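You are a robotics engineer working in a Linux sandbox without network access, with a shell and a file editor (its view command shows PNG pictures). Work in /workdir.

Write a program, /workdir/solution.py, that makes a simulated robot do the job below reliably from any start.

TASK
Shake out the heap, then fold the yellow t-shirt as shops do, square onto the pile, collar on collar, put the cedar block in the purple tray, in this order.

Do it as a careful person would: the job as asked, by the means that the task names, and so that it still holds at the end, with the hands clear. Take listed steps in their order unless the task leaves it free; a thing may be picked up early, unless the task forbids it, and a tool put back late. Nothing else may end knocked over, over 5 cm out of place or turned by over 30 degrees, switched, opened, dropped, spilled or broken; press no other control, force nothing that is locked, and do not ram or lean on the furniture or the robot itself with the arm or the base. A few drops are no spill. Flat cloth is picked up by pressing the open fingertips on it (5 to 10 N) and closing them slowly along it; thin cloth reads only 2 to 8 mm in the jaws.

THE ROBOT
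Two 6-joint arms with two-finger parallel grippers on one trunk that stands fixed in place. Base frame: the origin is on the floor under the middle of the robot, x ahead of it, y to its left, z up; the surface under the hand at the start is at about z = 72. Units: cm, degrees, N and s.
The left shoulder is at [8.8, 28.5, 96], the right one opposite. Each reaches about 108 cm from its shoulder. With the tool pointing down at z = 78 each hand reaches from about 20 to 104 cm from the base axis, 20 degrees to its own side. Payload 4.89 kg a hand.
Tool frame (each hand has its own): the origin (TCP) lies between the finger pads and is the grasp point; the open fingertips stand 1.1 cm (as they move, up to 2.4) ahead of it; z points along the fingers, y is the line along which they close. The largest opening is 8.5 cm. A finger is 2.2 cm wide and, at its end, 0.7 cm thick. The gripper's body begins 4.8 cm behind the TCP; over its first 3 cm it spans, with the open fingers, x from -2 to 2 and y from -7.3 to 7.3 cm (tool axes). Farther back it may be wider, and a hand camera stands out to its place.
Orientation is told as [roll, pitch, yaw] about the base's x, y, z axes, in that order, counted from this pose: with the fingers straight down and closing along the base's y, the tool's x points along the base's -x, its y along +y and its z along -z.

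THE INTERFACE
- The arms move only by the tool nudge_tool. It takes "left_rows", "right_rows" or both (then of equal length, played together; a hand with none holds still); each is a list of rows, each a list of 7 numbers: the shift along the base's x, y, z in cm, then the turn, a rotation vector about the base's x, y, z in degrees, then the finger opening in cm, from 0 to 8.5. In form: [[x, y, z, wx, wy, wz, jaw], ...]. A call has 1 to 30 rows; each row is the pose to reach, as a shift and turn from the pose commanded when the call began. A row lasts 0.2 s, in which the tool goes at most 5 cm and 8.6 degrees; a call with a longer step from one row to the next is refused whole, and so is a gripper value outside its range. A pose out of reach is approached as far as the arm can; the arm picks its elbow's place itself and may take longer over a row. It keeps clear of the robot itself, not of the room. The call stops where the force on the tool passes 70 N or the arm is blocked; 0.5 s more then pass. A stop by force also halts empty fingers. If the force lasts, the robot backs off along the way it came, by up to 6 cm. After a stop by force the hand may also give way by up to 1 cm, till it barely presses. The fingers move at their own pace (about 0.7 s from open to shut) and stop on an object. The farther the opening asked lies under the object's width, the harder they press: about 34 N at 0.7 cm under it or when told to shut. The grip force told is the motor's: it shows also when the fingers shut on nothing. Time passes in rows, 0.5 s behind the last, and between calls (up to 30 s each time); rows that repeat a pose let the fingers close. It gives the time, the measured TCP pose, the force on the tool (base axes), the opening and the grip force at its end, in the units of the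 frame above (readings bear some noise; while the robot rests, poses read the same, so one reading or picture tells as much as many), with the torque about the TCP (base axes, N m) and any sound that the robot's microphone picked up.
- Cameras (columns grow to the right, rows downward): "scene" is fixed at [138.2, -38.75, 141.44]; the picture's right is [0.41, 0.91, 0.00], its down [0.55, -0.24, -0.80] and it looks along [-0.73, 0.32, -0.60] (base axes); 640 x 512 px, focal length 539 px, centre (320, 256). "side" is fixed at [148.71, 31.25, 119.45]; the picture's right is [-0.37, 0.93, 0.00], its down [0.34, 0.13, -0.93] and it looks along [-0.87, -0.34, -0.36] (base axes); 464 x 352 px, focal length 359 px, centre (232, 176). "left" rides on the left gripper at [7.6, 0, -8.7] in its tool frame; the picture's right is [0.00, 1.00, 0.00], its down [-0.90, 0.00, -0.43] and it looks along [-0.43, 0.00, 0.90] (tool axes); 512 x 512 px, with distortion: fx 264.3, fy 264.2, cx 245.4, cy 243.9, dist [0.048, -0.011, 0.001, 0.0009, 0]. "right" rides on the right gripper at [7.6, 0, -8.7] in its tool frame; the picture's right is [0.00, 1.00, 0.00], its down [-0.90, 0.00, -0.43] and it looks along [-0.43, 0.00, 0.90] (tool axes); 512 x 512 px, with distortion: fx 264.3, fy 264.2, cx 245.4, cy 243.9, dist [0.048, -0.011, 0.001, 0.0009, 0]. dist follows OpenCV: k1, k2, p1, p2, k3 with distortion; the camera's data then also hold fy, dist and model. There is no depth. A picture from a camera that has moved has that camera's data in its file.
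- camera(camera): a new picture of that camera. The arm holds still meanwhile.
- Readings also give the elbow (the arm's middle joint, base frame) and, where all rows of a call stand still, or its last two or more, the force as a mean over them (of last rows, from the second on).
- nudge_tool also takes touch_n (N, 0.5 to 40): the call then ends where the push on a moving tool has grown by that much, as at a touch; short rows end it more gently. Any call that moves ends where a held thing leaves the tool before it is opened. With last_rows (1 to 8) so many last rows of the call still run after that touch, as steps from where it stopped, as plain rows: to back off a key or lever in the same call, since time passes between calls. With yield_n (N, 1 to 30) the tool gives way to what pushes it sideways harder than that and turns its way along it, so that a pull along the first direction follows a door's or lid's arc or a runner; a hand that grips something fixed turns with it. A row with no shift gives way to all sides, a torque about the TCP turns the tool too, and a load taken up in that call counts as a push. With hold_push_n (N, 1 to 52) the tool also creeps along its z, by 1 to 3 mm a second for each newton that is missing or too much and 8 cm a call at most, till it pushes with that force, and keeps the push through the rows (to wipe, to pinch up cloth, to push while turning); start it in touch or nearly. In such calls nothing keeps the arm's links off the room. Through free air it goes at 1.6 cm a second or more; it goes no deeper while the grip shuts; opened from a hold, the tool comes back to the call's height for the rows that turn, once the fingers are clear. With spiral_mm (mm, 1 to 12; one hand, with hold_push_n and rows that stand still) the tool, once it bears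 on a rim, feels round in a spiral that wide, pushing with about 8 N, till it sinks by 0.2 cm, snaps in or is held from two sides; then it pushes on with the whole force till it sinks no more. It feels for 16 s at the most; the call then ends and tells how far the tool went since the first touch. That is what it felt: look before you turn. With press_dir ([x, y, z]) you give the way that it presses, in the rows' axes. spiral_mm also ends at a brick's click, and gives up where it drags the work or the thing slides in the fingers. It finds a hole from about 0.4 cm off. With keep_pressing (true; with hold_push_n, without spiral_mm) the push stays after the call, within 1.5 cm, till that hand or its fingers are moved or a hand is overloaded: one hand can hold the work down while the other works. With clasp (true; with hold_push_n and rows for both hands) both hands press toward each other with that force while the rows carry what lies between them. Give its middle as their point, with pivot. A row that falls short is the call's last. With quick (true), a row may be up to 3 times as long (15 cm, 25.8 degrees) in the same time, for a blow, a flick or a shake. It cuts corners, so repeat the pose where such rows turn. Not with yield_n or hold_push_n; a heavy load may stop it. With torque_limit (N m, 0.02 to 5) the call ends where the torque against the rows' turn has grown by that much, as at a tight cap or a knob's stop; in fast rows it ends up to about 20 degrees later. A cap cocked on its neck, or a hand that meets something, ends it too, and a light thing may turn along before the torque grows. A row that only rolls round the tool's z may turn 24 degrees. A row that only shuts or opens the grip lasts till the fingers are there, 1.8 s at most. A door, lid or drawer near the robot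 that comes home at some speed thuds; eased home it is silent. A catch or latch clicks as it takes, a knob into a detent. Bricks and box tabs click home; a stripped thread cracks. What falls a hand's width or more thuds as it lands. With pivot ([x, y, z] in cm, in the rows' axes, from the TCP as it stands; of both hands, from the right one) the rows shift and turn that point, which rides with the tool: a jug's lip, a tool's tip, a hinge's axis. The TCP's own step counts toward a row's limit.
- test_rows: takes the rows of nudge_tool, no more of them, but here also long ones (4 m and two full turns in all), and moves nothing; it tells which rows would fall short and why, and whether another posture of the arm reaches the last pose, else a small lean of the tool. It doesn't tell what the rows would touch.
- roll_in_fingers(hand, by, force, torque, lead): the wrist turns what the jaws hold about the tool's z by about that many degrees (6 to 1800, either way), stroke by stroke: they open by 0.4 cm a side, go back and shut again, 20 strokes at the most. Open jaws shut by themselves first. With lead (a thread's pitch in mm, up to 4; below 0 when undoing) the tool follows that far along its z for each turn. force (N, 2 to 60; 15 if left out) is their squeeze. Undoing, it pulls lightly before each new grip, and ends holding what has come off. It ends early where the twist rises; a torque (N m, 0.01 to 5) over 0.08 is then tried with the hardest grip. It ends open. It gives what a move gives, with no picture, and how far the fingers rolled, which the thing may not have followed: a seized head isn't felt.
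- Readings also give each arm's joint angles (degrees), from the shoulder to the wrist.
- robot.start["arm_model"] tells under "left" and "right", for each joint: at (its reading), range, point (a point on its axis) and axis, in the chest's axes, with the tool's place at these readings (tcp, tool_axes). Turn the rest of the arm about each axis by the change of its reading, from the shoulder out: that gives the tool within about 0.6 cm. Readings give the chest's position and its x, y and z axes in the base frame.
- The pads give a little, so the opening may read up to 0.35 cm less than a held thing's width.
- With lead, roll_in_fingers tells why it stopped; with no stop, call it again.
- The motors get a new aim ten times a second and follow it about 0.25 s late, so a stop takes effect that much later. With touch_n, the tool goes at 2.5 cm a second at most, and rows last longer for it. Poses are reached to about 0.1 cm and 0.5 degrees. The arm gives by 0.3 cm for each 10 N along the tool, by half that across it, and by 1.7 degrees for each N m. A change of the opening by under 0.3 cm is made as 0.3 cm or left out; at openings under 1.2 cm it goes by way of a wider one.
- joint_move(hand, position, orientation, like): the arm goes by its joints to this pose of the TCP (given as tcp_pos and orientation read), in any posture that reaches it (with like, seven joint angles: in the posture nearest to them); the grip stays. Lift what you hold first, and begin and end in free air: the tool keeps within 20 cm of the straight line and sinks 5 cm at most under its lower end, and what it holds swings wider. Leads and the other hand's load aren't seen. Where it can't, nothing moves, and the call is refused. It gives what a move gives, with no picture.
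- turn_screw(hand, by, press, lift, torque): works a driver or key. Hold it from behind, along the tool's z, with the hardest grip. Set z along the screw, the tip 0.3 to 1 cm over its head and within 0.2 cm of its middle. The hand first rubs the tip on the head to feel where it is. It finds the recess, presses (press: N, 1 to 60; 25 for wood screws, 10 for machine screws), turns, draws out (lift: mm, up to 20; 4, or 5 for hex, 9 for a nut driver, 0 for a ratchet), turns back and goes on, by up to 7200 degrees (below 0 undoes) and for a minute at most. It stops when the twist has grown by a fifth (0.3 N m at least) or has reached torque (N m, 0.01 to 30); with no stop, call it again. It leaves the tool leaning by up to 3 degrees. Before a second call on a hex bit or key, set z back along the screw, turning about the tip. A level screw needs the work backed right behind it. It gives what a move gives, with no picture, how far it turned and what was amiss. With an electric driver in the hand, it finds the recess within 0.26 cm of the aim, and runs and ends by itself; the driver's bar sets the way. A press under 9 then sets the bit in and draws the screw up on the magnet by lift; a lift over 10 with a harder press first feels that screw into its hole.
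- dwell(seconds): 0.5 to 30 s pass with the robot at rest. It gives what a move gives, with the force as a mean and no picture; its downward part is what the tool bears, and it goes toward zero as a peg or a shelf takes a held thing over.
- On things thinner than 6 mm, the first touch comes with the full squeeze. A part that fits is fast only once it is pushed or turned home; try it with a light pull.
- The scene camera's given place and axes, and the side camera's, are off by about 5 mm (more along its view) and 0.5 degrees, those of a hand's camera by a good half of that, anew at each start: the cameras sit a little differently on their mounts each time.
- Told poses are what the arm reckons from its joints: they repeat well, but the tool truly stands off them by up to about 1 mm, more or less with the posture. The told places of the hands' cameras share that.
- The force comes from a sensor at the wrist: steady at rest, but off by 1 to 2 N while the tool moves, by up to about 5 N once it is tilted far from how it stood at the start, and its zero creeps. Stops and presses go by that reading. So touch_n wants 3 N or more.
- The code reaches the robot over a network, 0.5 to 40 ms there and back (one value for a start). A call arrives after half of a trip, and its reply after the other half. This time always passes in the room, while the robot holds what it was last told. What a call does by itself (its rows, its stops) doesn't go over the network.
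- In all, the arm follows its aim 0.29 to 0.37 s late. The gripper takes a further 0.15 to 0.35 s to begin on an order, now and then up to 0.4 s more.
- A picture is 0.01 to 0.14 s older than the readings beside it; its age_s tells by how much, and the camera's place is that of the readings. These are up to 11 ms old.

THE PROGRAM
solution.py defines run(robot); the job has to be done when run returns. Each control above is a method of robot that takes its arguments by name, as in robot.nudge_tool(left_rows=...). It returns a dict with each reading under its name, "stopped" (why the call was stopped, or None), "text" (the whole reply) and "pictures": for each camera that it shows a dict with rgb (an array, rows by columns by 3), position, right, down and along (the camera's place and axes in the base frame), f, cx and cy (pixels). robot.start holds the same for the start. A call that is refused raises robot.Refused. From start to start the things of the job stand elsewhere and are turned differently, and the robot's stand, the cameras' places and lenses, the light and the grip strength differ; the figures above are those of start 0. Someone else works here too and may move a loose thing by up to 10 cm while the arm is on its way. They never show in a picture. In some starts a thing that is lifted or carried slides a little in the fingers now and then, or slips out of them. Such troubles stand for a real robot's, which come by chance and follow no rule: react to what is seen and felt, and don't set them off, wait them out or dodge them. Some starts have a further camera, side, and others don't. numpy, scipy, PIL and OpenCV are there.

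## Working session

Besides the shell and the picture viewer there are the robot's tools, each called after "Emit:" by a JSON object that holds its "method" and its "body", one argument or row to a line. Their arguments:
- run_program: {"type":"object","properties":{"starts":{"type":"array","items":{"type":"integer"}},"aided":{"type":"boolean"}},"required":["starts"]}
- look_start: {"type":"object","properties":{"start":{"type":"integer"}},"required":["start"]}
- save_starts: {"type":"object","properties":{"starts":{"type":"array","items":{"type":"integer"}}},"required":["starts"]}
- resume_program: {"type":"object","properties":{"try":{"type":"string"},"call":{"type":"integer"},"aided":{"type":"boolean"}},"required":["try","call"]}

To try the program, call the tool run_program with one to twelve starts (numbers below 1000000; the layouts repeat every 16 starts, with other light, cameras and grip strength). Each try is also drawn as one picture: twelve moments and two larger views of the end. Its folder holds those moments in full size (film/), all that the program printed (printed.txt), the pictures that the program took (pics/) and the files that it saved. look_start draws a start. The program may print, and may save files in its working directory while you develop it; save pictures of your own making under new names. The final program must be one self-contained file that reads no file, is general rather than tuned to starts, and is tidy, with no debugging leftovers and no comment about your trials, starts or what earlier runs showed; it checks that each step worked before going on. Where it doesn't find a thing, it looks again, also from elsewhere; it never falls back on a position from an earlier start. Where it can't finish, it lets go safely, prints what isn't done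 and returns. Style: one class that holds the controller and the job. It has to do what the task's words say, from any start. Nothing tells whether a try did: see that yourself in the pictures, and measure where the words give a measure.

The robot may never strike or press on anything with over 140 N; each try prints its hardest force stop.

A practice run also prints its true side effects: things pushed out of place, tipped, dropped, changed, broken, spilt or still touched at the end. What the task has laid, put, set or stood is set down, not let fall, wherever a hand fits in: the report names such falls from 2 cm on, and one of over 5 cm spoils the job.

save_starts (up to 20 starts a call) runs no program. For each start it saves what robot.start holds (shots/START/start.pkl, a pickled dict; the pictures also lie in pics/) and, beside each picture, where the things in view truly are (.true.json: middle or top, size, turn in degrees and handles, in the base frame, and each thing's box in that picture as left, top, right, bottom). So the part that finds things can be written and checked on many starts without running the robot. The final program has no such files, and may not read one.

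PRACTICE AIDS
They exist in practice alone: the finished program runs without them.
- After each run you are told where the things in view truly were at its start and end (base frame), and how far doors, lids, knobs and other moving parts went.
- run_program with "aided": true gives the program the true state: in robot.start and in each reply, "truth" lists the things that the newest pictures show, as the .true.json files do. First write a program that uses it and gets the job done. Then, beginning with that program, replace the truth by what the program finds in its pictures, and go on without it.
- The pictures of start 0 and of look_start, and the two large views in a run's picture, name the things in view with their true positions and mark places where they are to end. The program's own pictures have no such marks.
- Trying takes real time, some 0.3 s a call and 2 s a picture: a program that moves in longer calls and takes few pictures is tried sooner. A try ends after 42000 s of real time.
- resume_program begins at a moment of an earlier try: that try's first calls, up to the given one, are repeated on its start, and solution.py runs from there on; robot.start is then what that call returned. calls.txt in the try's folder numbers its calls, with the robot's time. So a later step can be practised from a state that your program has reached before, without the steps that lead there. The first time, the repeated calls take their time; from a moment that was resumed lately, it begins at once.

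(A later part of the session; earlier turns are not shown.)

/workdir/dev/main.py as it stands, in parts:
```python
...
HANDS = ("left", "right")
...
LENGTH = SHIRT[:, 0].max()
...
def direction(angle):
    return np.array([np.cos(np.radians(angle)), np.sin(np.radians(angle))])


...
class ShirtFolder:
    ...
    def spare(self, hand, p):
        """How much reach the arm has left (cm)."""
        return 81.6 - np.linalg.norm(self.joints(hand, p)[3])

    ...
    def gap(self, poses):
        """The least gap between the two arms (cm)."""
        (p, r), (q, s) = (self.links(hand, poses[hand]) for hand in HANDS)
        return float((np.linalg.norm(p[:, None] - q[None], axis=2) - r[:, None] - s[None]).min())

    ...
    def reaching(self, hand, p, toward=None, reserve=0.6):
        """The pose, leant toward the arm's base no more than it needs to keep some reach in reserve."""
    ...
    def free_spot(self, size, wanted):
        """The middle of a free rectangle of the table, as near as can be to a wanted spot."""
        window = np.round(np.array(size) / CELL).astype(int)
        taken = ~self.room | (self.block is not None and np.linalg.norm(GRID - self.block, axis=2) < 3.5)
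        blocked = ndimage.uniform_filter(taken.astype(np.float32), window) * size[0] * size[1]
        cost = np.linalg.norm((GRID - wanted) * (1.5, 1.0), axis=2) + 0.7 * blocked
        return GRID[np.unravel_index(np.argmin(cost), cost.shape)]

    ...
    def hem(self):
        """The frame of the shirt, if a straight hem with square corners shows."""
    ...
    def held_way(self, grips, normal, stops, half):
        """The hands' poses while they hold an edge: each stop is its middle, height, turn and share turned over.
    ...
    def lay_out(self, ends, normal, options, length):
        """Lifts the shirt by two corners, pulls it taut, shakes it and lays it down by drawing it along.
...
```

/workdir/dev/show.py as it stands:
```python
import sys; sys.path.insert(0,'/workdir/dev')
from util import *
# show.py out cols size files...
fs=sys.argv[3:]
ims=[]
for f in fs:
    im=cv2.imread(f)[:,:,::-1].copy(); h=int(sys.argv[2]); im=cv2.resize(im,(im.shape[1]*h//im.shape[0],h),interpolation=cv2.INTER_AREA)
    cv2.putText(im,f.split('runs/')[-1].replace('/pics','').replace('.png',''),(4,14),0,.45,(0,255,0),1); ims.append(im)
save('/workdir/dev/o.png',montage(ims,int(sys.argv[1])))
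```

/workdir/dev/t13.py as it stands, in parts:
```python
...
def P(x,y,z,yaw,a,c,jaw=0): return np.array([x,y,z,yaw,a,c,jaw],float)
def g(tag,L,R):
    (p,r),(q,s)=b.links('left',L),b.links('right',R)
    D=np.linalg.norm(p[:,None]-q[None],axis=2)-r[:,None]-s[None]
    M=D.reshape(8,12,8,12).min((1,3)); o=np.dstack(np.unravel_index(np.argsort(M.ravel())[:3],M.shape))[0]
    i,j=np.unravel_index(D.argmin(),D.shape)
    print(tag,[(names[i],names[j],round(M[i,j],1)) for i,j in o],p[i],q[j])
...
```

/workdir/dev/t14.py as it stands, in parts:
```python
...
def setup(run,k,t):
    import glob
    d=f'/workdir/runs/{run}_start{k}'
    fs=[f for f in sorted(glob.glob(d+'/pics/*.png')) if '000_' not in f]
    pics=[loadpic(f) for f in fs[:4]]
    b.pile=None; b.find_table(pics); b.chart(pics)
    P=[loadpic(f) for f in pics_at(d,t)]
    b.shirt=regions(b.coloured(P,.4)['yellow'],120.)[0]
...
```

View /workdir/dev/o.png

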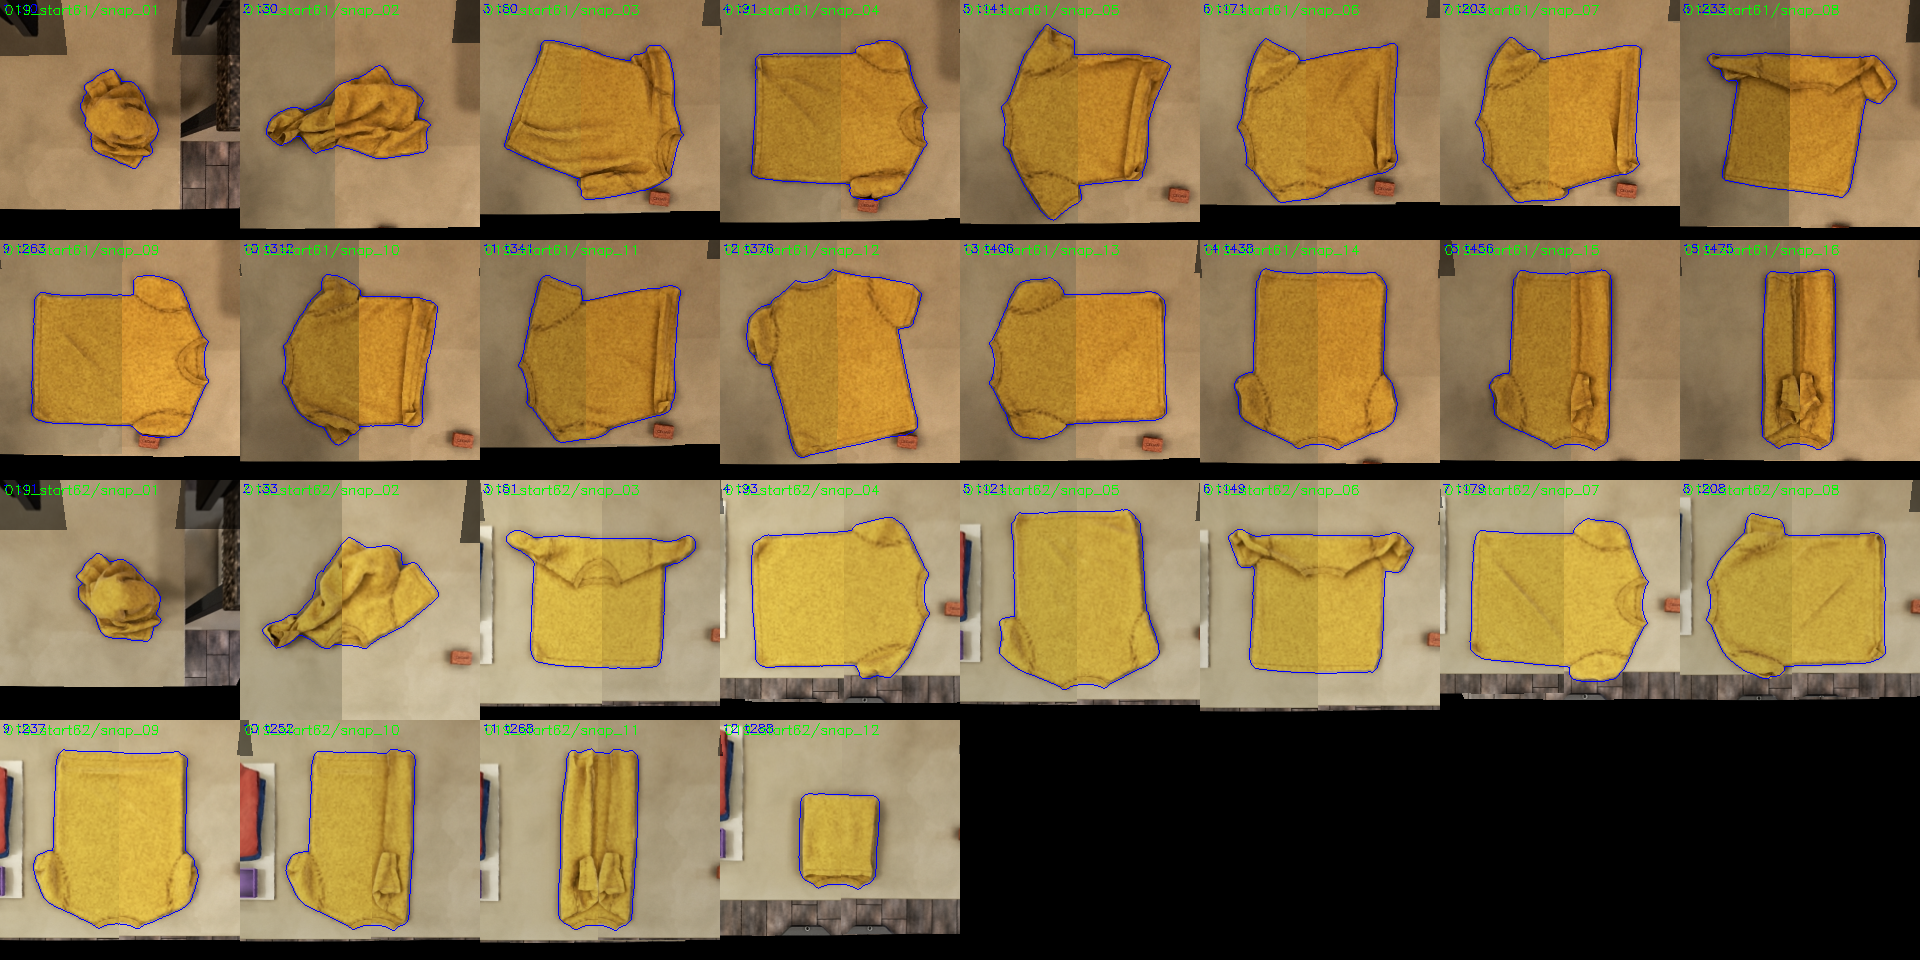

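```bash
cd /workdir && awk '$2>106 && $2<118' runs/019_start61/calls.txt | cut -c1-400 | head; ls runs/019_start61/pics | sed -n 1,400p | tr '\n' ' ' | cut -c1-3000; cat dev/t14.py dev/t17.py | head -80
```

```text
50 106.3 s nudge_tool
51 109.8 s nudge_tool
52 109.9 s camera
53 113.9 s nudge_tool
54 114.8 s nudge_tool
55 115.7 s nudge_tool
56 116.5 s nudge_tool
000_left.json 000_left.png 000_right.json 000_right.png 000_scene.json 000_scene.png 000_side.json 000_side.png 002_left.json 002_left.png 003_right.json 003_right.png 005_left.json 005_left.png 006_right.json 006_right.png 009_left.json 009_left.png 011_right.json 011_right.png 022_left.json 022_left.png 023_right.json 023_right.png 033_scene.json 033_scene.png 039_left.json 039_left.png 040_right.json 040_right.png 051_scene.json 051_scene.png 057_left.json 057_left.png 058_right.json 058_right.png 069_scene.json 069_scene.png 082_left.json 082_left.png 083_right.json 083_right.png 086_left.json 086_left.png 087_right.json 087_right.png 089_left.json 089_left.png 090_right.json 090_right.png 092_left.json 092_left.png 093_right.json 093_right.png 102_scene.json 102_scene.png 107_left.json 107_left.png 108_right.json 108_right.png 118_scene.json 118_scene.png 123_left.json 123_left.png 124_right.json 124_right.png 132_scene.json 132_scene.png 136_left.json 136_left.png 137_right.json 137_right.png 147_scene.json 147_scene.png 151_left.json 151_left.png 152_right.json 152_right.png 161_scene.json 161_scene.png 172_left.json 172_left.png 173_right.json 173_right.png 175_left.json 175_left.png 176_right.json 176_right.png 178_left.json 178_left.png 179_right.json 179_right.png 187_scene.json 187_scene.png 191_left.json 191_left.png 192_right.json 192_right.png 200_scene.json 200_scene.png 206_left.json 206_left.png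 207_right.json 207_right.png 209_left.json 209_left.png 210_right.json 210_right.png 219_scene.json 219_scene.png 223_left.json 223_left.png 224_right.json 224_right.png 233_scene.json 233_scene.png 237_left.json 237_left.png 238_right.json 238_right.png 244_scene.json 244_scene.png 247_left.json 247_left.png 248_right.json 248_right.png 254_scene.json 254_scene.png 257_left.json 257_left.png 258_right.json 258_right.png 264_scene.json 264_scene.png 267_left.json 267_left.png 268_right.json 268_right.png 270_left.json 270_left.png 275_scene.json 275_scene.png 277_scene.json 277_scene.png 279_scene.json 279_scene.png 282_left.json 282_left.png 283_scene.json 283_scene.png 285_left.json 285_left.png 287_right.json 287_right.png 296_left.json 296_left.png 298_left.json 298_left.png 
from t13 import *
from fin import pics_at
from util import loadpic
def setup(run,k,t):
    import glob
    d=f'/workdir/runs/{run}_start{k}'
    fs=[f for f in sorted(glob.glob(d+'/pics/*.png')) if '000_' not in f]
    pics=[loadpic(f) for f in fs[:4]]
    b.pile=None; b.find_table(pics); b.chart(pics)
    P=[loadpic(f) for f in pics_at(d,t)]
    b.shirt=regions(b.coloured(P,.4)['yellow'],120.)[0]
def detail(grips,ways):
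    m,gr,w=real(grips,ways)
    print('margin',round(m,1))
    seq={h:[gr[h][0],shifted(gr[h][0],up=13)]+w[h] for h in HANDS}
    for L,R in zip(seq['left'],seq['right']):
        if b.gap({'left':L,'right':R})<2.5 or min(b.spare('left',L),b.spare('right',R))<.1 or max(abs(b.twist('left',L)),abs(b.twist('right',R)))>164:
            g(f'   {L[:6]} {R[:6]} tw {b.twist("left",L):.0f} {b.twist("right",R):.0f}\n       ',L,R)
    return m,gr,w
real=b.easiest
class Stop(Exception): pass
def stop(*a): raise Stop
if __name__=='__main__':
    setup('015',46,92.7); b.easiest=detail; b.pinch=stop
    f,ends=b.hem(); print(f,ends)
    try: b.lay_out(ends,-direction(f[2]),[(6.5,np.array([70.8,-1.]),AHEAD,False)],LENGTH)
    except Stop: pass
from t14 import *
import t14
def detail(grips,ways):
    m,gr,w=real(grips,ways)
    print('margin',round(m,1))
    seq={h:[gr[h][0],shifted(gr[h][0],up=12)]+w[h] for h in HANDS}
    for L,R in zip(seq['left'],seq['right']):
        if b.gap({'left':L,'right':R})<2.5 or min(b.spare('left',L),b.spare('right',R))<.1 or max(abs(b.twist('left',L)),abs(b.twist('right',R)))>164:
            g(f'   {L[:6]} {R[:6]} tw {b.twist("left",L):.0f} {b.twist("right",R):.0f}\n       ',L,R)
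    raise Stop
b.easiest=detail; b.pinch=stop
b.shirt=poly((77,-1,180),FLAT*(.6,1)); f,ends=b.hem()
for c in ((58,6),(61,6),(63,6),(58,0),(61,0),(63,0),(58,-4),(61,-4)):
    print(c)
    try: b.lay_out(ends,-direction(f[2]),[(0,np.array(c,float),np.array([0,-1.]),False)],LENGTH)
    except Stop: pass
```

```bash
cd /workdir/dev && cat > t22.py <<'E'
from t14 import *
setup('019',61,90.9)
f,ends=b.hem(); print(f,ends)
way=np.array([0,-1.]); c=b.free_spot((35,47),(60,0)-6*way); print(c)
held=b.held_way; keep={}
def hw(grips,normal,stops,half):
    keep.update(grips=grips,normal=normal); return held(grips,normal,stops,half)
def pinch(grips):
    import inspect; L=inspect.currentframe().f_back.f_locals; keep.update(grips=grips,stops=L['stops'],normal=L['normal']); raise Stop
b.pinch=pinch
try: b.lay_out(ends,-direction(f[2]),[(0,c,way,True)],LENGTH)
except Stop: pass
for half in (15.5,15.8):
    w=held(keep['grips'],keep['normal'],keep['stops'][3:],half)
    b.aim={h:w[h][0] for h in HANDS}
    rows=b.rows({h:w[h][1:] for h in HANDS},4.0)
    for i,(L,R) in enumerate(zip(rows['left'],rows['right'])):
        g(f'{i+1} {L[:6]} {R[:6]}',L,R)
E
python t22.py; cd ..; python dev/show.py 3 480 runs/019_start61/pics/051_scene.png runs/019_start61/pics/161_scene.png runs/019_start61/pics/200_scene.png
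```

```text
[ 64.2  14.9 -92.4] [[78.9 14.3]
 [49.6 15.5]]
[63.  6.]
1 [ 47.5  20.9 118.3  -0.1 -23.1   0. ] [ 78.5  20.9 118.3  -0.1 -31.3 -32.9] [('wrist', 'fore-knuckle', np.float64(13.3)), ('palm', 'fore-knuckle', np.float64(13.8)), ('fingers', 'lens', np.float64(14.0))] [ 42.4  20.9 130.2] [ 58.7   4.5 130. ]
2 [ 47.5  24.7 117.5  -0.1 -23.1   0. ] [ 78.5  24.7 117.5  -0.1 -34.8 -36.8] [('fingers', 'lens', np.float64(13.5)), ('wrist', 'fore-knuckle', np.float64(14.0)), ('palm', 'fore-knuckle', np.float64(14.1))] [ 46.9  24.7 118.9] [ 64.5  17.9 122.7]
3 [ 47.5  28.4 116.8  -0.1 -23.1   0. ] [ 78.5  28.4 116.8  -0.1 -38.3 -40.6] [('fingers', 'lens', np.float64(13.2)), ('palm', 'fore-knuckle', np.float64(14.8)), ('wrist', 'fore-knuckle', np.float64(14.9))] [ 46.9  28.4 118.2] [ 64.2  21.3 120.6]
4 [ 47.5  27.  113.9  -0.2 -23.1  -0.1] [ 78.5  27.  113.9   0.1 -33.3 -36.9] [('fingers', 'lens', np.float64(13.8)), ('wrist', 'fore-knuckle', np.float64(14.5)), ('palm', 'fore-knuckle', np.float64(14.7))] [ 46.9  27.  115.3] [ 64.7  20.1 119.4]
5 [ 47.5  25.6 111.   -0.3 -23.1  -0.3] [ 78.5  25.6 111.    0.2 -28.3 -33.1] [('wrist', 'fore-knuckle', np.float64(14.5)), ('fingers', 'lens', np.float64(14.6)), ('palm', 'fore-knuckle', np.float64(15.1))] [ 42.4  25.6 123. ] [ 59.7   8.5 123.6]
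6 [ 47.5  24.2 108.1  -0.5 -23.1  -0.4] [ 78.5  24.2 108.1   0.4 -23.3 -29.4] [('wrist', 'fore-knuckle', np.float64(14.9)), ('wrist', 'link', np.float64(15.6)), ('fingers', 'lens', np.float64(15.6))] [ 42.4  24.1 120.1] [ 61.    8.1 123.5]
7 [ 47.5  21.9 105.9  -1.5 -23.1  -1.4] [ 78.5  21.9 105.9   1.4 -18.9 -26.7] [('wrist', 'fore-knuckle', np.float64(15.6)), ('wrist', 'link', np.float64(16.0)), ('wrist', 'lens', np.float64(16.1))] [ 42.4  21.6 117.9] [ 62.2   6.7 123.4]
8 [ 47.5  19.5 103.8  -2.4 -23.1  -2.4] [ 78.5  19.5 103.8   2.5 -14.5 -24.1] [('wrist', 'fore-knuckle', np.float64(16.4)), ('wrist', 'link', np.float64(16.8)), ('wrist', 'lens', np.float64(16.8))] [ 42.4  19.  115.7] [ 63.5   5.3 123.1]
9 [ 47.5  17.2 101.6  -3.4 -23.1  -3.3] [ 78.5  17.2 101.6   3.5 -10.2 -21.4] [('wrist', 'lens', np.float64(17.6)), ('wrist', 'fore-knuckle', np.float64(17.6)), ('wrist', 'link', np.float64(17.8))] [ 42.4  16.4 113.5] [ 68.5  11.7 113.4]
10 [ 47.5  14.8  99.4  -4.4 -23.1  -4.3] [ 78.5  14.8  99.4   4.6  -5.8 -18.8] [('link', 'upper', np.float64(17.0)), ('wrist', 'upper', np.float64(17.3)), ('wrist', 'lens', np.float64(18.4))] [ 37.9  12.5 124.2] [ 31.6 -14.5 120.2]
11 [ 47.5  12.5  97.2  -6.4 -23.1  -6.2] [ 78.5  12.5  97.2   6.7  -1.5 -18. ] [('link', 'upper', np.float64(14.0)), ('wrist', 'upper', np.float64(14.4)), ('fore-knuckle', 'upper', np.float64(17.9))] [ 37.9   9.2 121.9] [ 32.7 -15.2 119.7]
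12 [ 47.5  10.1  95.   -8.5 -23.1  -8.2] [ 78.5  10.1  95.    8.9   2.7 -17.2] [('link', 'upper', np.float64(11.1)), ('wrist', 'upper', np.float64(11.5)), ('fore-knuckle', 'upper', np.float64(16.2))] [ 37.9   5.9 119.6] [ 34.  -15.8 118.9]
13 [ 47.5   7.8  92.8 -10.5 -23.1 -10.1] [ 78.5   7.8  92.8  11.    7.  -16.4] [('link', 'upper', np.float64(8.2)), ('wrist', 'upper', np.float64(8.7)), ('fore-knuckle', 'upper', np.float64(14.6))] [ 37.9   2.6 117.2] [ 35.4 -16.4 117.9]
14 [ 47.5   5.4  90.7 -12.5 -23.1 -12. ] [ 78.5   5.4  90.7  13.2  11.3 -15.7] [('link', 'upper', np.float64(5.5)), ('wrist', 'upper', np.float64(6.1)), ('fore-knuckle', 'upper', np.float64(13.0))] [ 37.9  -0.6 114.8] [ 36.9 -17.  116.4]
15 [ 47.5   3.1  88.5 -15.6 -23.1 -14.3] [ 78.5   3.1  88.5  16.4  14.5 -16.9] [('link', 'upper', np.float64(3.6)), ('wrist', 'upper', np.float64(4.1)), ('fore-knuckle', 'upper', np.float64(11.5))] [ 37.9  -4.  112.4] [ 37.9 -18.2 116.2]
16 [ 47.5   0.7  86.3 -18.7 -23.1 -16.7] [ 78.5   0.7  86.3  19.7  17.7 -18.1] [('link', 'upper', np.float64(2.2)), ('wrist', 'upper', np.float64(2.6)), ('fore-knuckle', 'upper', np.float64(9.9))] [ 37.9  -7.4 109.9] [ 39.1 -19.2 115.6]
17 [ 47.5  -1.6  84.1 -21.7 -23.1 -19. ] [ 78.5  -1.6  84.1  22.9  20.9 -19.3] [('link', 'upper', np.float64(0.7)), ('wrist', 'upper', np.float64(0.9)), ('fore-knuckle', 'upper', np.float64(8.2))] [ 37.9 -10.8 107.3] [ 37.  -21.1 112.9]
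18 [ 47.5  -4.   81.9 -24.8 -23.1 -21.3] [ 78.5  -4.   81.9  26.2  24.2 -20.5] [('wrist', 'upper', np.float64(-0.6)), ('link', 'upper', np.float64(-0.5)), ('fore-knuckle', 'upper', np.float64(6.2))] [ 36.9 -13.8 105.6] [ 34.8 -22.7 110.1]
19 [ 47.5  -6.3  79.7 -28.9 -23.1 -22.5] [ 78.5  -6.3  79.7  30.6  24.2 -21.7] [('wrist', 'upper', np.float64(-0.3)), ('link', 'upper', np.float64(0.1)), ('fore-knuckle', 'upper', np.float64(5.2))] [ 36.9 -16.7 103.2] [ 35.1 -23.7 110.8]
20 [ 47.5  -8.7  77.6 -33.1 -23.1 -23.8] [ 78.5  -8.7  77.6  34.9  24.2 -22.9] [('wrist', 'upper', np.float64(0.5)), ('link', 'upper', np.float64(1.3)), ('fore-knuckle', 'upper', np.float64(4.3))] [ 36.9 -19.6 100.8] [ 32.1 -25.1 109.4]
21 [ 47.5 -11.   75.4 -37.2 -23.1 -25. ] [ 78.5 -11.   75.4  39.3  24.2 -24.1] [('wrist', 'upper', np.float64(1.6)), ('link', 'upper', np.float64(2.3)), ('fore-knuckle', 'upper', np.float64(3.7))] [ 37.  -22.5  98.3] [ 32.6 -25.9 109.4]
22 [ 47.5 -13.4  73.2 -41.3 -23.1 -26.3] [ 78.5 -13.4  73.2  43.7  24.2 -25.3] [('link', 'upper', np.float64(3.0)), ('wrist', 'upper', np.float64(3.0)), ('fore-knuckle', 'upper', np.float64(3.2))] [ 34.8 -21.3  95.8] [ 29.8 -27.  107.5]
1 [ 47.2  20.9 118.3  -0.1 -23.1   0. ] [ 78.8  20.9 118.3  -0.1 -31.9 -33.2] [('wrist', 'fore-knuckle', np.float64(13.7)), ('palm', 'fore-knuckle', np.float64(14.1)), ('fingers', 'lens', np.float64(14.4))] [ 42.1  20.9 130.2] [ 58.8   4.5 129.8]
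2 [ 47.2  24.7 117.5  -0.1 -23.1   0. ] [ 78.8  24.7 117.5  -0.1 -35.5 -37. ] [('fingers', 'lens', np.float64(14.0)), ('wrist', 'fore-knuckle', np.float64(14.3)), ('palm', 'fore-knuckle', np.float64(14.5))] [ 46.6  24.7 118.9] [ 64.7  17.9 122.5]
3 [ 47.2  28.4 116.8  -0.1 -23.1   0. ] [ 78.8  28.4 116.8  -0.1 -39.  -40.9] [('fingers', 'lens', np.float64(13.6)), ('palm', 'fore-knuckle', np.float64(15.1)), ('wrist', 'fore-knuckle', np.float64(15.3))] [ 46.6  28.4 118.2] [ 64.5  21.4 120.4]
4 [ 47.2  27.  113.9  -0.2 -23.1  -0.1] [ 78.8  27.  113.9   0.1 -34.  -37.1] [('fingers', 'lens', np.float64(14.2)), ('wrist', 'fore-knuckle', np.float64(14.8)), ('palm', 'fore-knuckle', np.float64(15.0))] [ 46.6  27.  115.3] [ 64.9  20.1 119.2]
5 [ 47.2  25.6 111.   -0.3 -23.1  -0.3] [ 78.8  25.6 111.    0.2 -28.9 -33.4] [('wrist', 'fore-knuckle', np.float64(14.8)), ('fingers', 'lens', np.float64(15.1)), ('palm', 'fore-knuckle', np.float64(15.4))] [ 42.1  25.6 123. ] [ 59.9   8.5 123.4]
6 [ 47.2  24.2 108.1  -0.5 -23.1  -0.4] [ 78.8  24.2 108.1   0.4 -23.8 -29.6] [('wrist', 'fore-knuckle', np.float64(15.2)), ('wrist', 'link', np.float64(15.9)), ('fingers', 'lens', np.float64(16.1))] [ 42.1  24.1 120.1] [ 61.1   8.1 123.2]
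7 [ 47.2  21.9 105.9  -1.5 -23.1  -1.4] [ 78.8  21.9 105.9   1.4 -19.5 -27. ] [('wrist', 'fore-knuckle', np.float64(15.8)), ('wrist', 'link', np.float64(16.3)), ('wrist', 'lens', np.float64(16.6))] [ 42.1  21.6 117.9] [ 62.3   6.6 123.1]
8 [ 47.2  19.5 103.8  -2.4 -23.1  -2.4] [ 78.8  19.5 103.8   2.5 -15.1 -24.3] [('wrist', 'fore-knuckle', np.float64(16.7)), ('wrist', 'link', np.float64(17.1)), ('wrist', 'lens', np.float64(17.3))] [ 42.1  19.  115.7] [ 63.6   5.3 122.9]
9 [ 47.2  17.2 101.6  -3.4 -23.1  -3.3] [ 78.8  17.2 101.6   3.5 -10.7 -21.7] [('wrist', 'fore-knuckle', np.float64(17.8)), ('wrist', 'link', np.float64(18.0)), ('wrist', 'lens', np.float64(18.0))] [ 42.1  16.4 113.5] [ 65.1   4.  122.5]
10 [ 47.2  14.8  99.4  -4.4 -23.1  -4.3] [ 78.8  14.8  99.4   4.6  -6.4 -19. ] [('link', 'upper', np.float64(16.9)), ('wrist', 'upper', np.float64(17.3)), ('wrist', 'lens', np.float64(18.9))] [ 37.6  12.5 124.2] [ 31.6 -14.5 120.2]
11 [ 47.2  12.5  97.2  -6.4 -23.1  -6.2] [ 78.8  12.5  97.2   6.7  -2.1 -18.2] [('link', 'upper', np.float64(13.9)), ('wrist', 'upper', np.float64(14.4)), ('fore-knuckle', 'upper', np.float64(18.0))] [ 37.6   9.2 121.9] [ 32.8 -15.2 119.7]
12 [ 47.2  10.1  95.   -8.5 -23.1  -8.2] [ 78.8  10.1  95.    8.9   2.2 -17.4] [('link', 'upper', np.float64(11.0)), ('wrist', 'upper', np.float64(11.5)), ('fore-knuckle', 'upper', np.float64(16.4))] [ 37.6   5.9 119.6] [ 34.  -15.9 119. ]
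13 [ 47.2   7.8  92.8 -10.5 -23.1 -10.1] [ 78.8   7.8  92.8  11.    6.4 -16.6] [('link', 'upper', np.float64(8.2)), ('wrist', 'upper', np.float64(8.7)), ('fore-knuckle', 'upper', np.float64(14.8))] [ 37.6   2.6 117.2] [ 35.4 -16.5 117.9]
14 [ 47.2   5.4  90.7 -12.5 -23.1 -12. ] [ 78.8   5.4  90.7  13.2  10.7 -15.8] [('link', 'upper', np.float64(5.5)), ('wrist', 'upper', np.float64(6.1)), ('fore-knuckle', 'upper', np.float64(13.2))] [ 37.6  -0.6 114.8] [ 37.  -17.1 116.4]
15 [ 47.2   3.1  88.5 -15.6 -23.1 -14.3] [ 78.8   3.1  88.5  16.4  14.1 -17. ] [('link', 'upper', np.float64(3.6)), ('wrist', 'upper', np.float64(4.1)), ('fore-knuckle', 'upper', np.float64(11.7))] [ 37.6  -4.  112.4] [ 38.  -18.2 116.1]
16 [ 47.2   0.7  86.3 -18.7 -23.1 -16.7] [ 78.8   0.7  86.3  19.7  17.4 -18.2] [('link', 'upper', np.float64(2.1)), ('wrist', 'upper', np.float64(2.6)), ('fore-knuckle', 'upper', np.float64(9.9))] [ 37.6  -7.4 109.9] [ 39.2 -19.2 115.3]
17 [ 47.2  -1.6  84.1 -21.7 -23.1 -19. ] [ 78.8  -1.6  84.1  22.9  20.8 -19.3] [('link', 'upper', np.float64(0.5)), ('wrist', 'upper', np.float64(0.7)), ('fore-knuckle', 'upper', np.float64(8.2))] [ 37.6 -10.8 107.3] [ 37.1 -21.  112.6]
18 [ 47.2  -4.   81.9 -24.8 -23.1 -21.3] [ 78.8  -4.   81.9  26.2  24.2 -20.5] [('wrist', 'upper', np.float64(-0.9)), ('link', 'upper', np.float64(-0.8)), ('fore-knuckle', 'upper', np.float64(6.1))] [ 36.6 -13.8 105.6] [ 35.  -22.7 109.7]
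19 [ 47.2  -6.3  79.7 -28.9 -23.1 -22.5] [ 78.8  -6.3  79.7  30.6  24.2 -21.7] [('wrist', 'upper', np.float64(-0.7)), ('link', 'upper', np.float64(-0.3)), ('fore-knuckle', 'upper', np.float64(5.1))] [ 36.6 -16.7 103.2] [ 35.3 -23.7 110.4]
20 [ 47.2  -8.7  77.6 -33.1 -23.1 -23.8] [ 78.8  -8.7  77.6  34.9  24.2 -22.9] [('wrist', 'upper', np.float64(0.1)), ('link', 'upper', np.float64(0.9)), ('fore-knuckle', 'upper', np.float64(4.1))] [ 36.6 -19.6 100.8] [ 32.2 -25.1 109.1]
21 [ 47.2 -11.   75.4 -37.2 -23.1 -25. ] [ 78.8 -11.   75.4  39.3  24.2 -24.1] [('wrist', 'upper', np.float64(1.2)), ('link', 'upper', np.float64(1.9)), ('fore-knuckle', 'upper', np.float64(3.5))] [ 36.7 -22.5  98.3] [ 32.8 -25.9 109.1]
22 [ 47.2 -13.4  73.2 -41.3 -23.1 -26.3] [ 78.8 -13.4  73.2  43.7  24.2 -25.3] [('wrist', 'upper', np.float64(2.6)), ('link', 'upper', np.float64(2.7)), ('fore-knuckle', 'upper', np.float64(2.9))] [ 36.7 -25.3  95.9] [ 29.9 -27.  107.3]
```

View /workdir/dev/o.png

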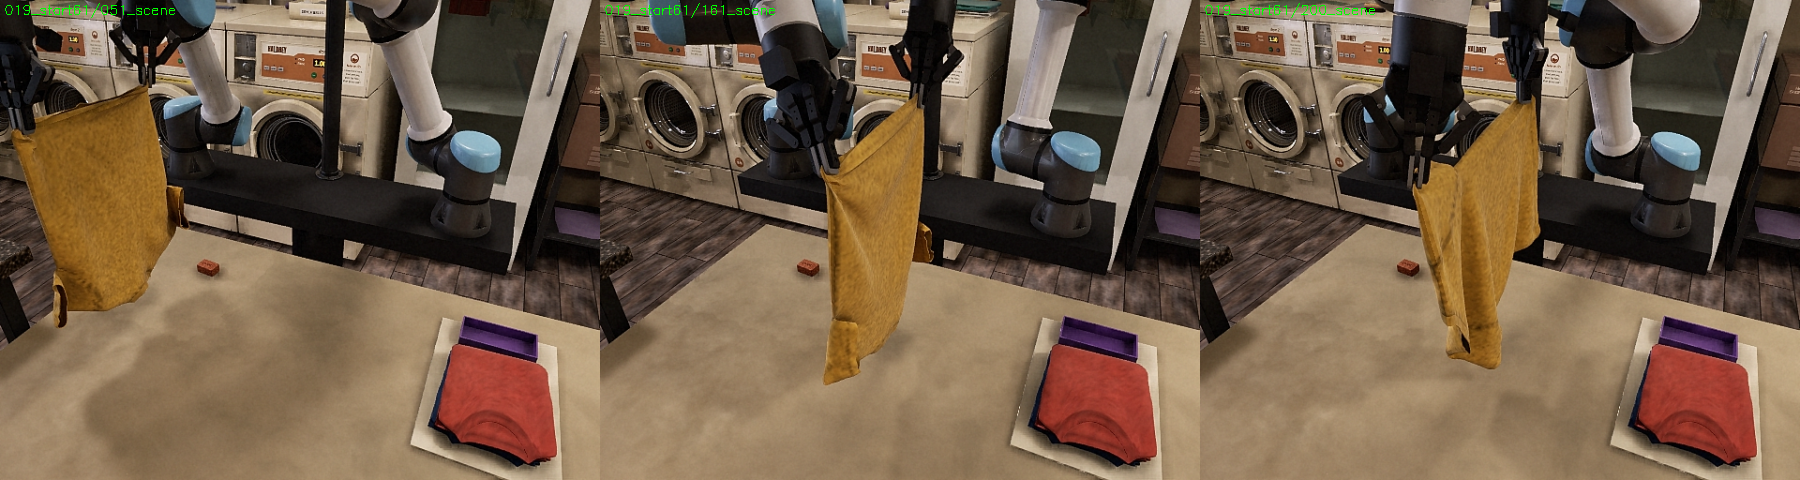

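```bash
cd /workdir/dev && cat > t23.py <<'E'
from t14 import *
import inspect
setup('019',61,90.9)
f,ends=b.hem()
keep={}
def pinch(grips):
    L=inspect.currentframe().f_back.f_locals; keep.update(grips=grips,stops=L['stops'],normal=L['normal']); raise Stop
b.pinch=pinch
turned=b.turned
for ang in (-90,-105,-75):
  for c in ((63,6),(66,6),(66,10),(60,6)):
    out=[]
    for lean in (35,25,15,0):
        b.turned=lambda *a,lean=lean:turned(*a,lean=lean)
        try: b.lay_out(ends,-direction(f[2]),[(0,np.array(c,float),direction(ang),True)],LENGTH)
        except Stop: pass
        w=b.held_way(keep['grips'],keep['normal'],keep['stops'][3:],15.8)
        b.aim={h:w[h][0] for h in HANDS}
        rows=b.rows({h:w[h][1:] for h in HANDS},4.0)
        gaps=[b.gap({'left':L,'right':R}) for L,R in zip(rows['left'],rows['right'])]
        sp=min(b.spare(h,p) for h in HANDS for p in w[h])
        st=[b.gap({'left':L,'right':R}) for L,R in zip(w['left'],w['right'])]
        out.append('%5.1f (stops %4.1f spare %.1f)'%(min(gaps),min(st),sp))
    print(ang,c,*out)
E
python t23.py; cd ..; grep -h "!" runs/01[459]_start*/log.txt | grep -c "other arm"; grep -l "other arm" runs/019_start*/log.txt
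```

```text
-90 (63, 6)  -0.9 (stops -0.9 spare 2.3)   1.9 (stops  1.9 spare 2.4)   5.3 (stops  5.3 spare 2.3)  -1.8 (stops -1.8 spare 1.0)
-90 (66, 6)  -1.7 (stops -1.7 spare 1.7)  -0.8 (stops -0.8 spare 1.9)   3.5 (stops  3.5 spare 2.2)   7.6 (stops  7.5 spare 2.2)
-90 (66, 10)  -0.2 (stops  0.2 spare 1.7)   1.2 (stops  1.2 spare 1.7)   4.2 (stops  4.2 spare 2.1)   7.9 (stops  8.0 spare 2.1)
-90 (60, 6)   1.0 (stops  1.0 spare 2.2)   3.8 (stops  3.8 spare 2.3)   6.5 (stops  7.0 spare 2.2)  -2.6 (stops -2.6 spare 3.4)
-105 (63, 6)   7.3 (stops  7.3 spare 2.3)   9.6 (stops  9.6 spare 2.4)  12.5 (stops 12.5 spare 3.0)  11.1 (stops 11.1 spare 3.0)
-105 (66, 6)   7.8 (stops  7.8 spare 2.2)   9.9 (stops  9.9 spare 2.4)  12.7 (stops 12.7 spare 2.3)   1.7 (stops  1.7 spare 0.9)
-105 (66, 10)   9.7 (stops  9.7 spare 1.5)  11.7 (stops 11.7 spare 1.5)  14.2 (stops 14.1 spare 1.5)  11.4 (stops 11.4 spare 1.5)
-105 (60, 6)   6.5 (stops  6.5 spare 3.1)   8.9 (stops  8.9 spare 3.0)  12.1 (stops 12.1 spare 3.1)  11.2 (stops 11.2 spare 2.9)
-75 (63, 6)  -5.8 (stops -5.7 spare 1.0)  -0.4 (stops -0.4 spare 0.9)  -2.7 (stops -2.7 spare 1.5)   3.6 (stops  2.8 spare 2.2)
-75 (66, 6)  -5.4 (stops -5.4 spare 0.9)   0.5 (stops  0.5 spare 0.8)   0.2 (stops  0.2 spare 0.8)   2.7 (stops  2.7 spare 0.8)
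-75 (66, 10)  -5.1 (stops -5.1 spare 0.8)  -1.9 (stops -1.9 spare 0.9)  -1.3 (stops -1.3 spare 0.8)   3.9 (stops  3.6 spare 1.5)
-75 (60, 6)  -6.2 (stops -6.2 spare 1.0)  -6.4 (stops -6.4 spare 1.7)  -0.4 (stops -0.4 spare 2.4)   4.2 (stops  3.6 spare 3.1)
28
runs/019_start61/log.txt
```

```bash
cd /workdir/dev && cat t5.py; sed -n '/340.8\] plans/,/369.3/p' ../runs/019_start61/log.txt | cut -c1-250; python - <<'E'
from t13 import *
g('taut',P(79.5,17.2,118.9,30.9,-10,4),P(46,17.2,119,-43.2,-3,-3))
for y,z in ((21,118.3),(24.7,117.5),(28.4,116.8)):
    L=b.reaching('left',P(79.2,y,z,30.9,0,0),reserve=.6+(z-72)/12); R=b.reaching('right',P(46.3,y,z,-43,0,0),reserve=.6+(z-72)/12)
    g(f'{L[:6]} {R[:6]}',L,R)
E
```

```text
from mock import *
for k in map(int,sys.argv[1:]):
    print(k); r,b=make(k); ShirtFolder.note=lambda s,*a:print('     ',*a) if a[0] in('plans','margin','short','open') and V else None
    V=len(sys.argv)<5
    L=b.free_spot((46, 52), (65, 0)); wanted = AHEAD * np.sign(direction(b.pile[2])[0]); print(L,b.pile)
    b.fetch(L); r.report('fetch'); b.look(L); r.report('look')
    b.shirt=poly((*L,100),[(-19,0),(0,-10),(19,0),(0,10)]); t=time.process_time()
    _,d=b.lay_out(b.far_ends(),None,[(1,L,wanted,False),(0,L,-wanted,False)],36.); r.report(f'sleeves {d}'); b.look(L)
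    def opt(front):
        o=[]
        for way in (across(AHEAD), -across(AHEAD)):
            c = b.free_spot((35, 47), (60, 0) - 6.0 * way); o += [(-3.0 * (flip != front) - 0.1 * c @ way, c, way, flip) for flip in (False, True)]
        return o
    for dd in (d,-d):
        b.look(L); b.shirt=poly((*(L-dd*10),heading(dd)),FLAT*(.6,1)); f,ends=b.hem()
        S,s=b.lay_out(ends,-direction(f[2]),opt(False),LENGTH); r.report(f'side {S} {s}')
        for front in (False,True):
            b.look(S); b.shirt=poly((*(S+s*19.4),heading(-s)),FLAT); f,ends=b.hem()
            P,e=b.lay_out(ends,-direction(f[2]),opt(front)+[(6.5,b.free_spot((46,45),(65,0)),wanted,False)]*(not front),LENGTH); r.report(f'  final {front} {P} {e}')
            if e[0]==0:
                b.look(P); b.shirt=poly((*(P+e*19.4),heading(-e)),FLAT); f,ends=b.hem()
                P,e=b.lay_out(ends,-direction(f[2]),opt(False)+[(6.5,b.free_spot((46,45),(65,0)),wanted,False)],LENGTH); r.report(f'    then {P} {e}')
    L=b.free_spot((46,45),(65,0)); f=np.append(L+wanted*21.4,heading(-wanted)); b.look(L); b.shirt=poly(f,FLAT); r.report('look')
    A=resampled(FLAT,.3); A[:,1]=np.minimum(A[:,1],9.3); B=A.copy(); B[:,1]=np.maximum(B[:,1],-9.3); C=B.copy(); C[:,0]=np.maximum(C[:,0],20.4)
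    q=[poly(f,A),poly(f,B),poly(f,C)]
    def see(spot,h): r.report('fold'); b.look(spot); b.shirt=q.pop(0)
    b.see_shirt=see
    f=b.fold_sides(f); b.fold_hem(f); b.carry_to_pile(); r.report('carry')
    print(time.process_time()-t)
[ 4475 340.8] plans [6.3, 3.3, 6.3, 3.2, 6.3, 3.3, 6.3, 3.2]
[ 4523 347.5]   down | [ 79.2 16.1 72. 115.8 2.3 1.1] F [0.1, 0.4, 2.7] T [-4.0, 1.0] w 4.0 j 125 125 | [ 76.5 -16. 72.1 41.8 1.1 -1.7] F [-0.1, 0.0, 1.9] T [6.0, -1.0] w 4.04 j -32 33
[ 4586 350.0]   pinched | [ 77.6 15.5 72.1 115.8 1.9 1.2] F [1.7, -0.1, 6.3] T [-4.0, 6.0] w 0.32 j 126 125 | [ 75.5 -14.7 72.1 41.8 0.9 -1.6] F [-0.4, -2.0, 5.9] T [13.0, 9.0] w 0.32 j -31 32
[ 4716 355.4]   lifted | [ 77.3 17.2 118.9 30.9 -8.3 3. ] F [-0.2, 0.0, -0.6] T [2.0, 0.0] w 0.32 j 39 39 | [ 48.2 17.2 119. -43.2 -2.5 -2.7] F [0.0, 0.3, -0.7] T [-1.0, -2.0] w 0.32 j 87 -87
[ 4776 358.0]   taut | [ 81.1 17.2 118.9 31. -13.1 4.5] F [-3.4, -0.3, -1.3] T [0.0, -2.0] w 0.32 j 39 39 | [ 44.4 17.1 119.1 -43.2 -2.7 -2.7] F [2.6, 0.5, -0.7] T [-3.0, -10.0] w 0.32 j 89 -89
[ 4890 363.0]     ! left hand out of reach, approached as far as the arm can: row 2 (row 2: the arm would meet the other arm; short by 0.8 cm and 1.0 degrees)
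[ 4930 364.8]     ! left hand out of reach, approached as far as the arm can: row 1 (row 1: the arm would meet the other arm; short by 4.2 cm and 5.0 degrees)
[ 5046 369.3]   laid | [ 79.2 -13.4 73.3 30.6 -0. 0.4] F [0.0, -0.1, 0.4] T [2.0, 2.0] w 0.32 j 59 59 | [ 46.3 -13.5 73.2 -42.8 0.1 0.1] F [0.7, 0.5, 0.0] T [-3.0, 5.0] w 0.32 j 62 -63
taut [('upper', 'lens', np.float64(1.8)), ('fore', 'lens', np.float64(6.5)), ('upper', 'wrist', np.float64(8.3))] [ 28.3  25.  130.8] [ 39.8  21.7 131.4]
[ 79.2  21.  118.3  30.9  -8.7   2.5] [ 46.3  21.  118.3 -43.   -3.7  -5.8] [('upper', 'lens', np.float64(1.7)), ('fore', 'lens', np.float64(5.1)), ('upper', 'wrist', np.float64(7.8))] [ 28.   26.1 131.5] [ 39.8  24.8 132.1]
[ 79.2  24.7 117.5  30.9  -6.2   1.5] [ 46.3  24.7 117.5 -43.   -5.5  -9.1] [('upper', 'lens', np.float64(0.2)), ('fore', 'lens', np.float64(3.9)), ('upper', 'wrist', np.float64(5.8))] [ 29.   27.1 131.3] [ 39.3  27.6 132. ]
[ 79.2  28.4 116.8  30.9  -4.2   0.8] [ 46.3  28.4 116.8 -43.   -7.4 -12.9] [('upper', 'lens', np.float64(-0.9)), ('fore', 'lens', np.float64(3.0)), ('upper', 'wrist', np.float64(4.1))] [ 29.8  28.3 131.2] [ 38.9  30.3 131.3]
```

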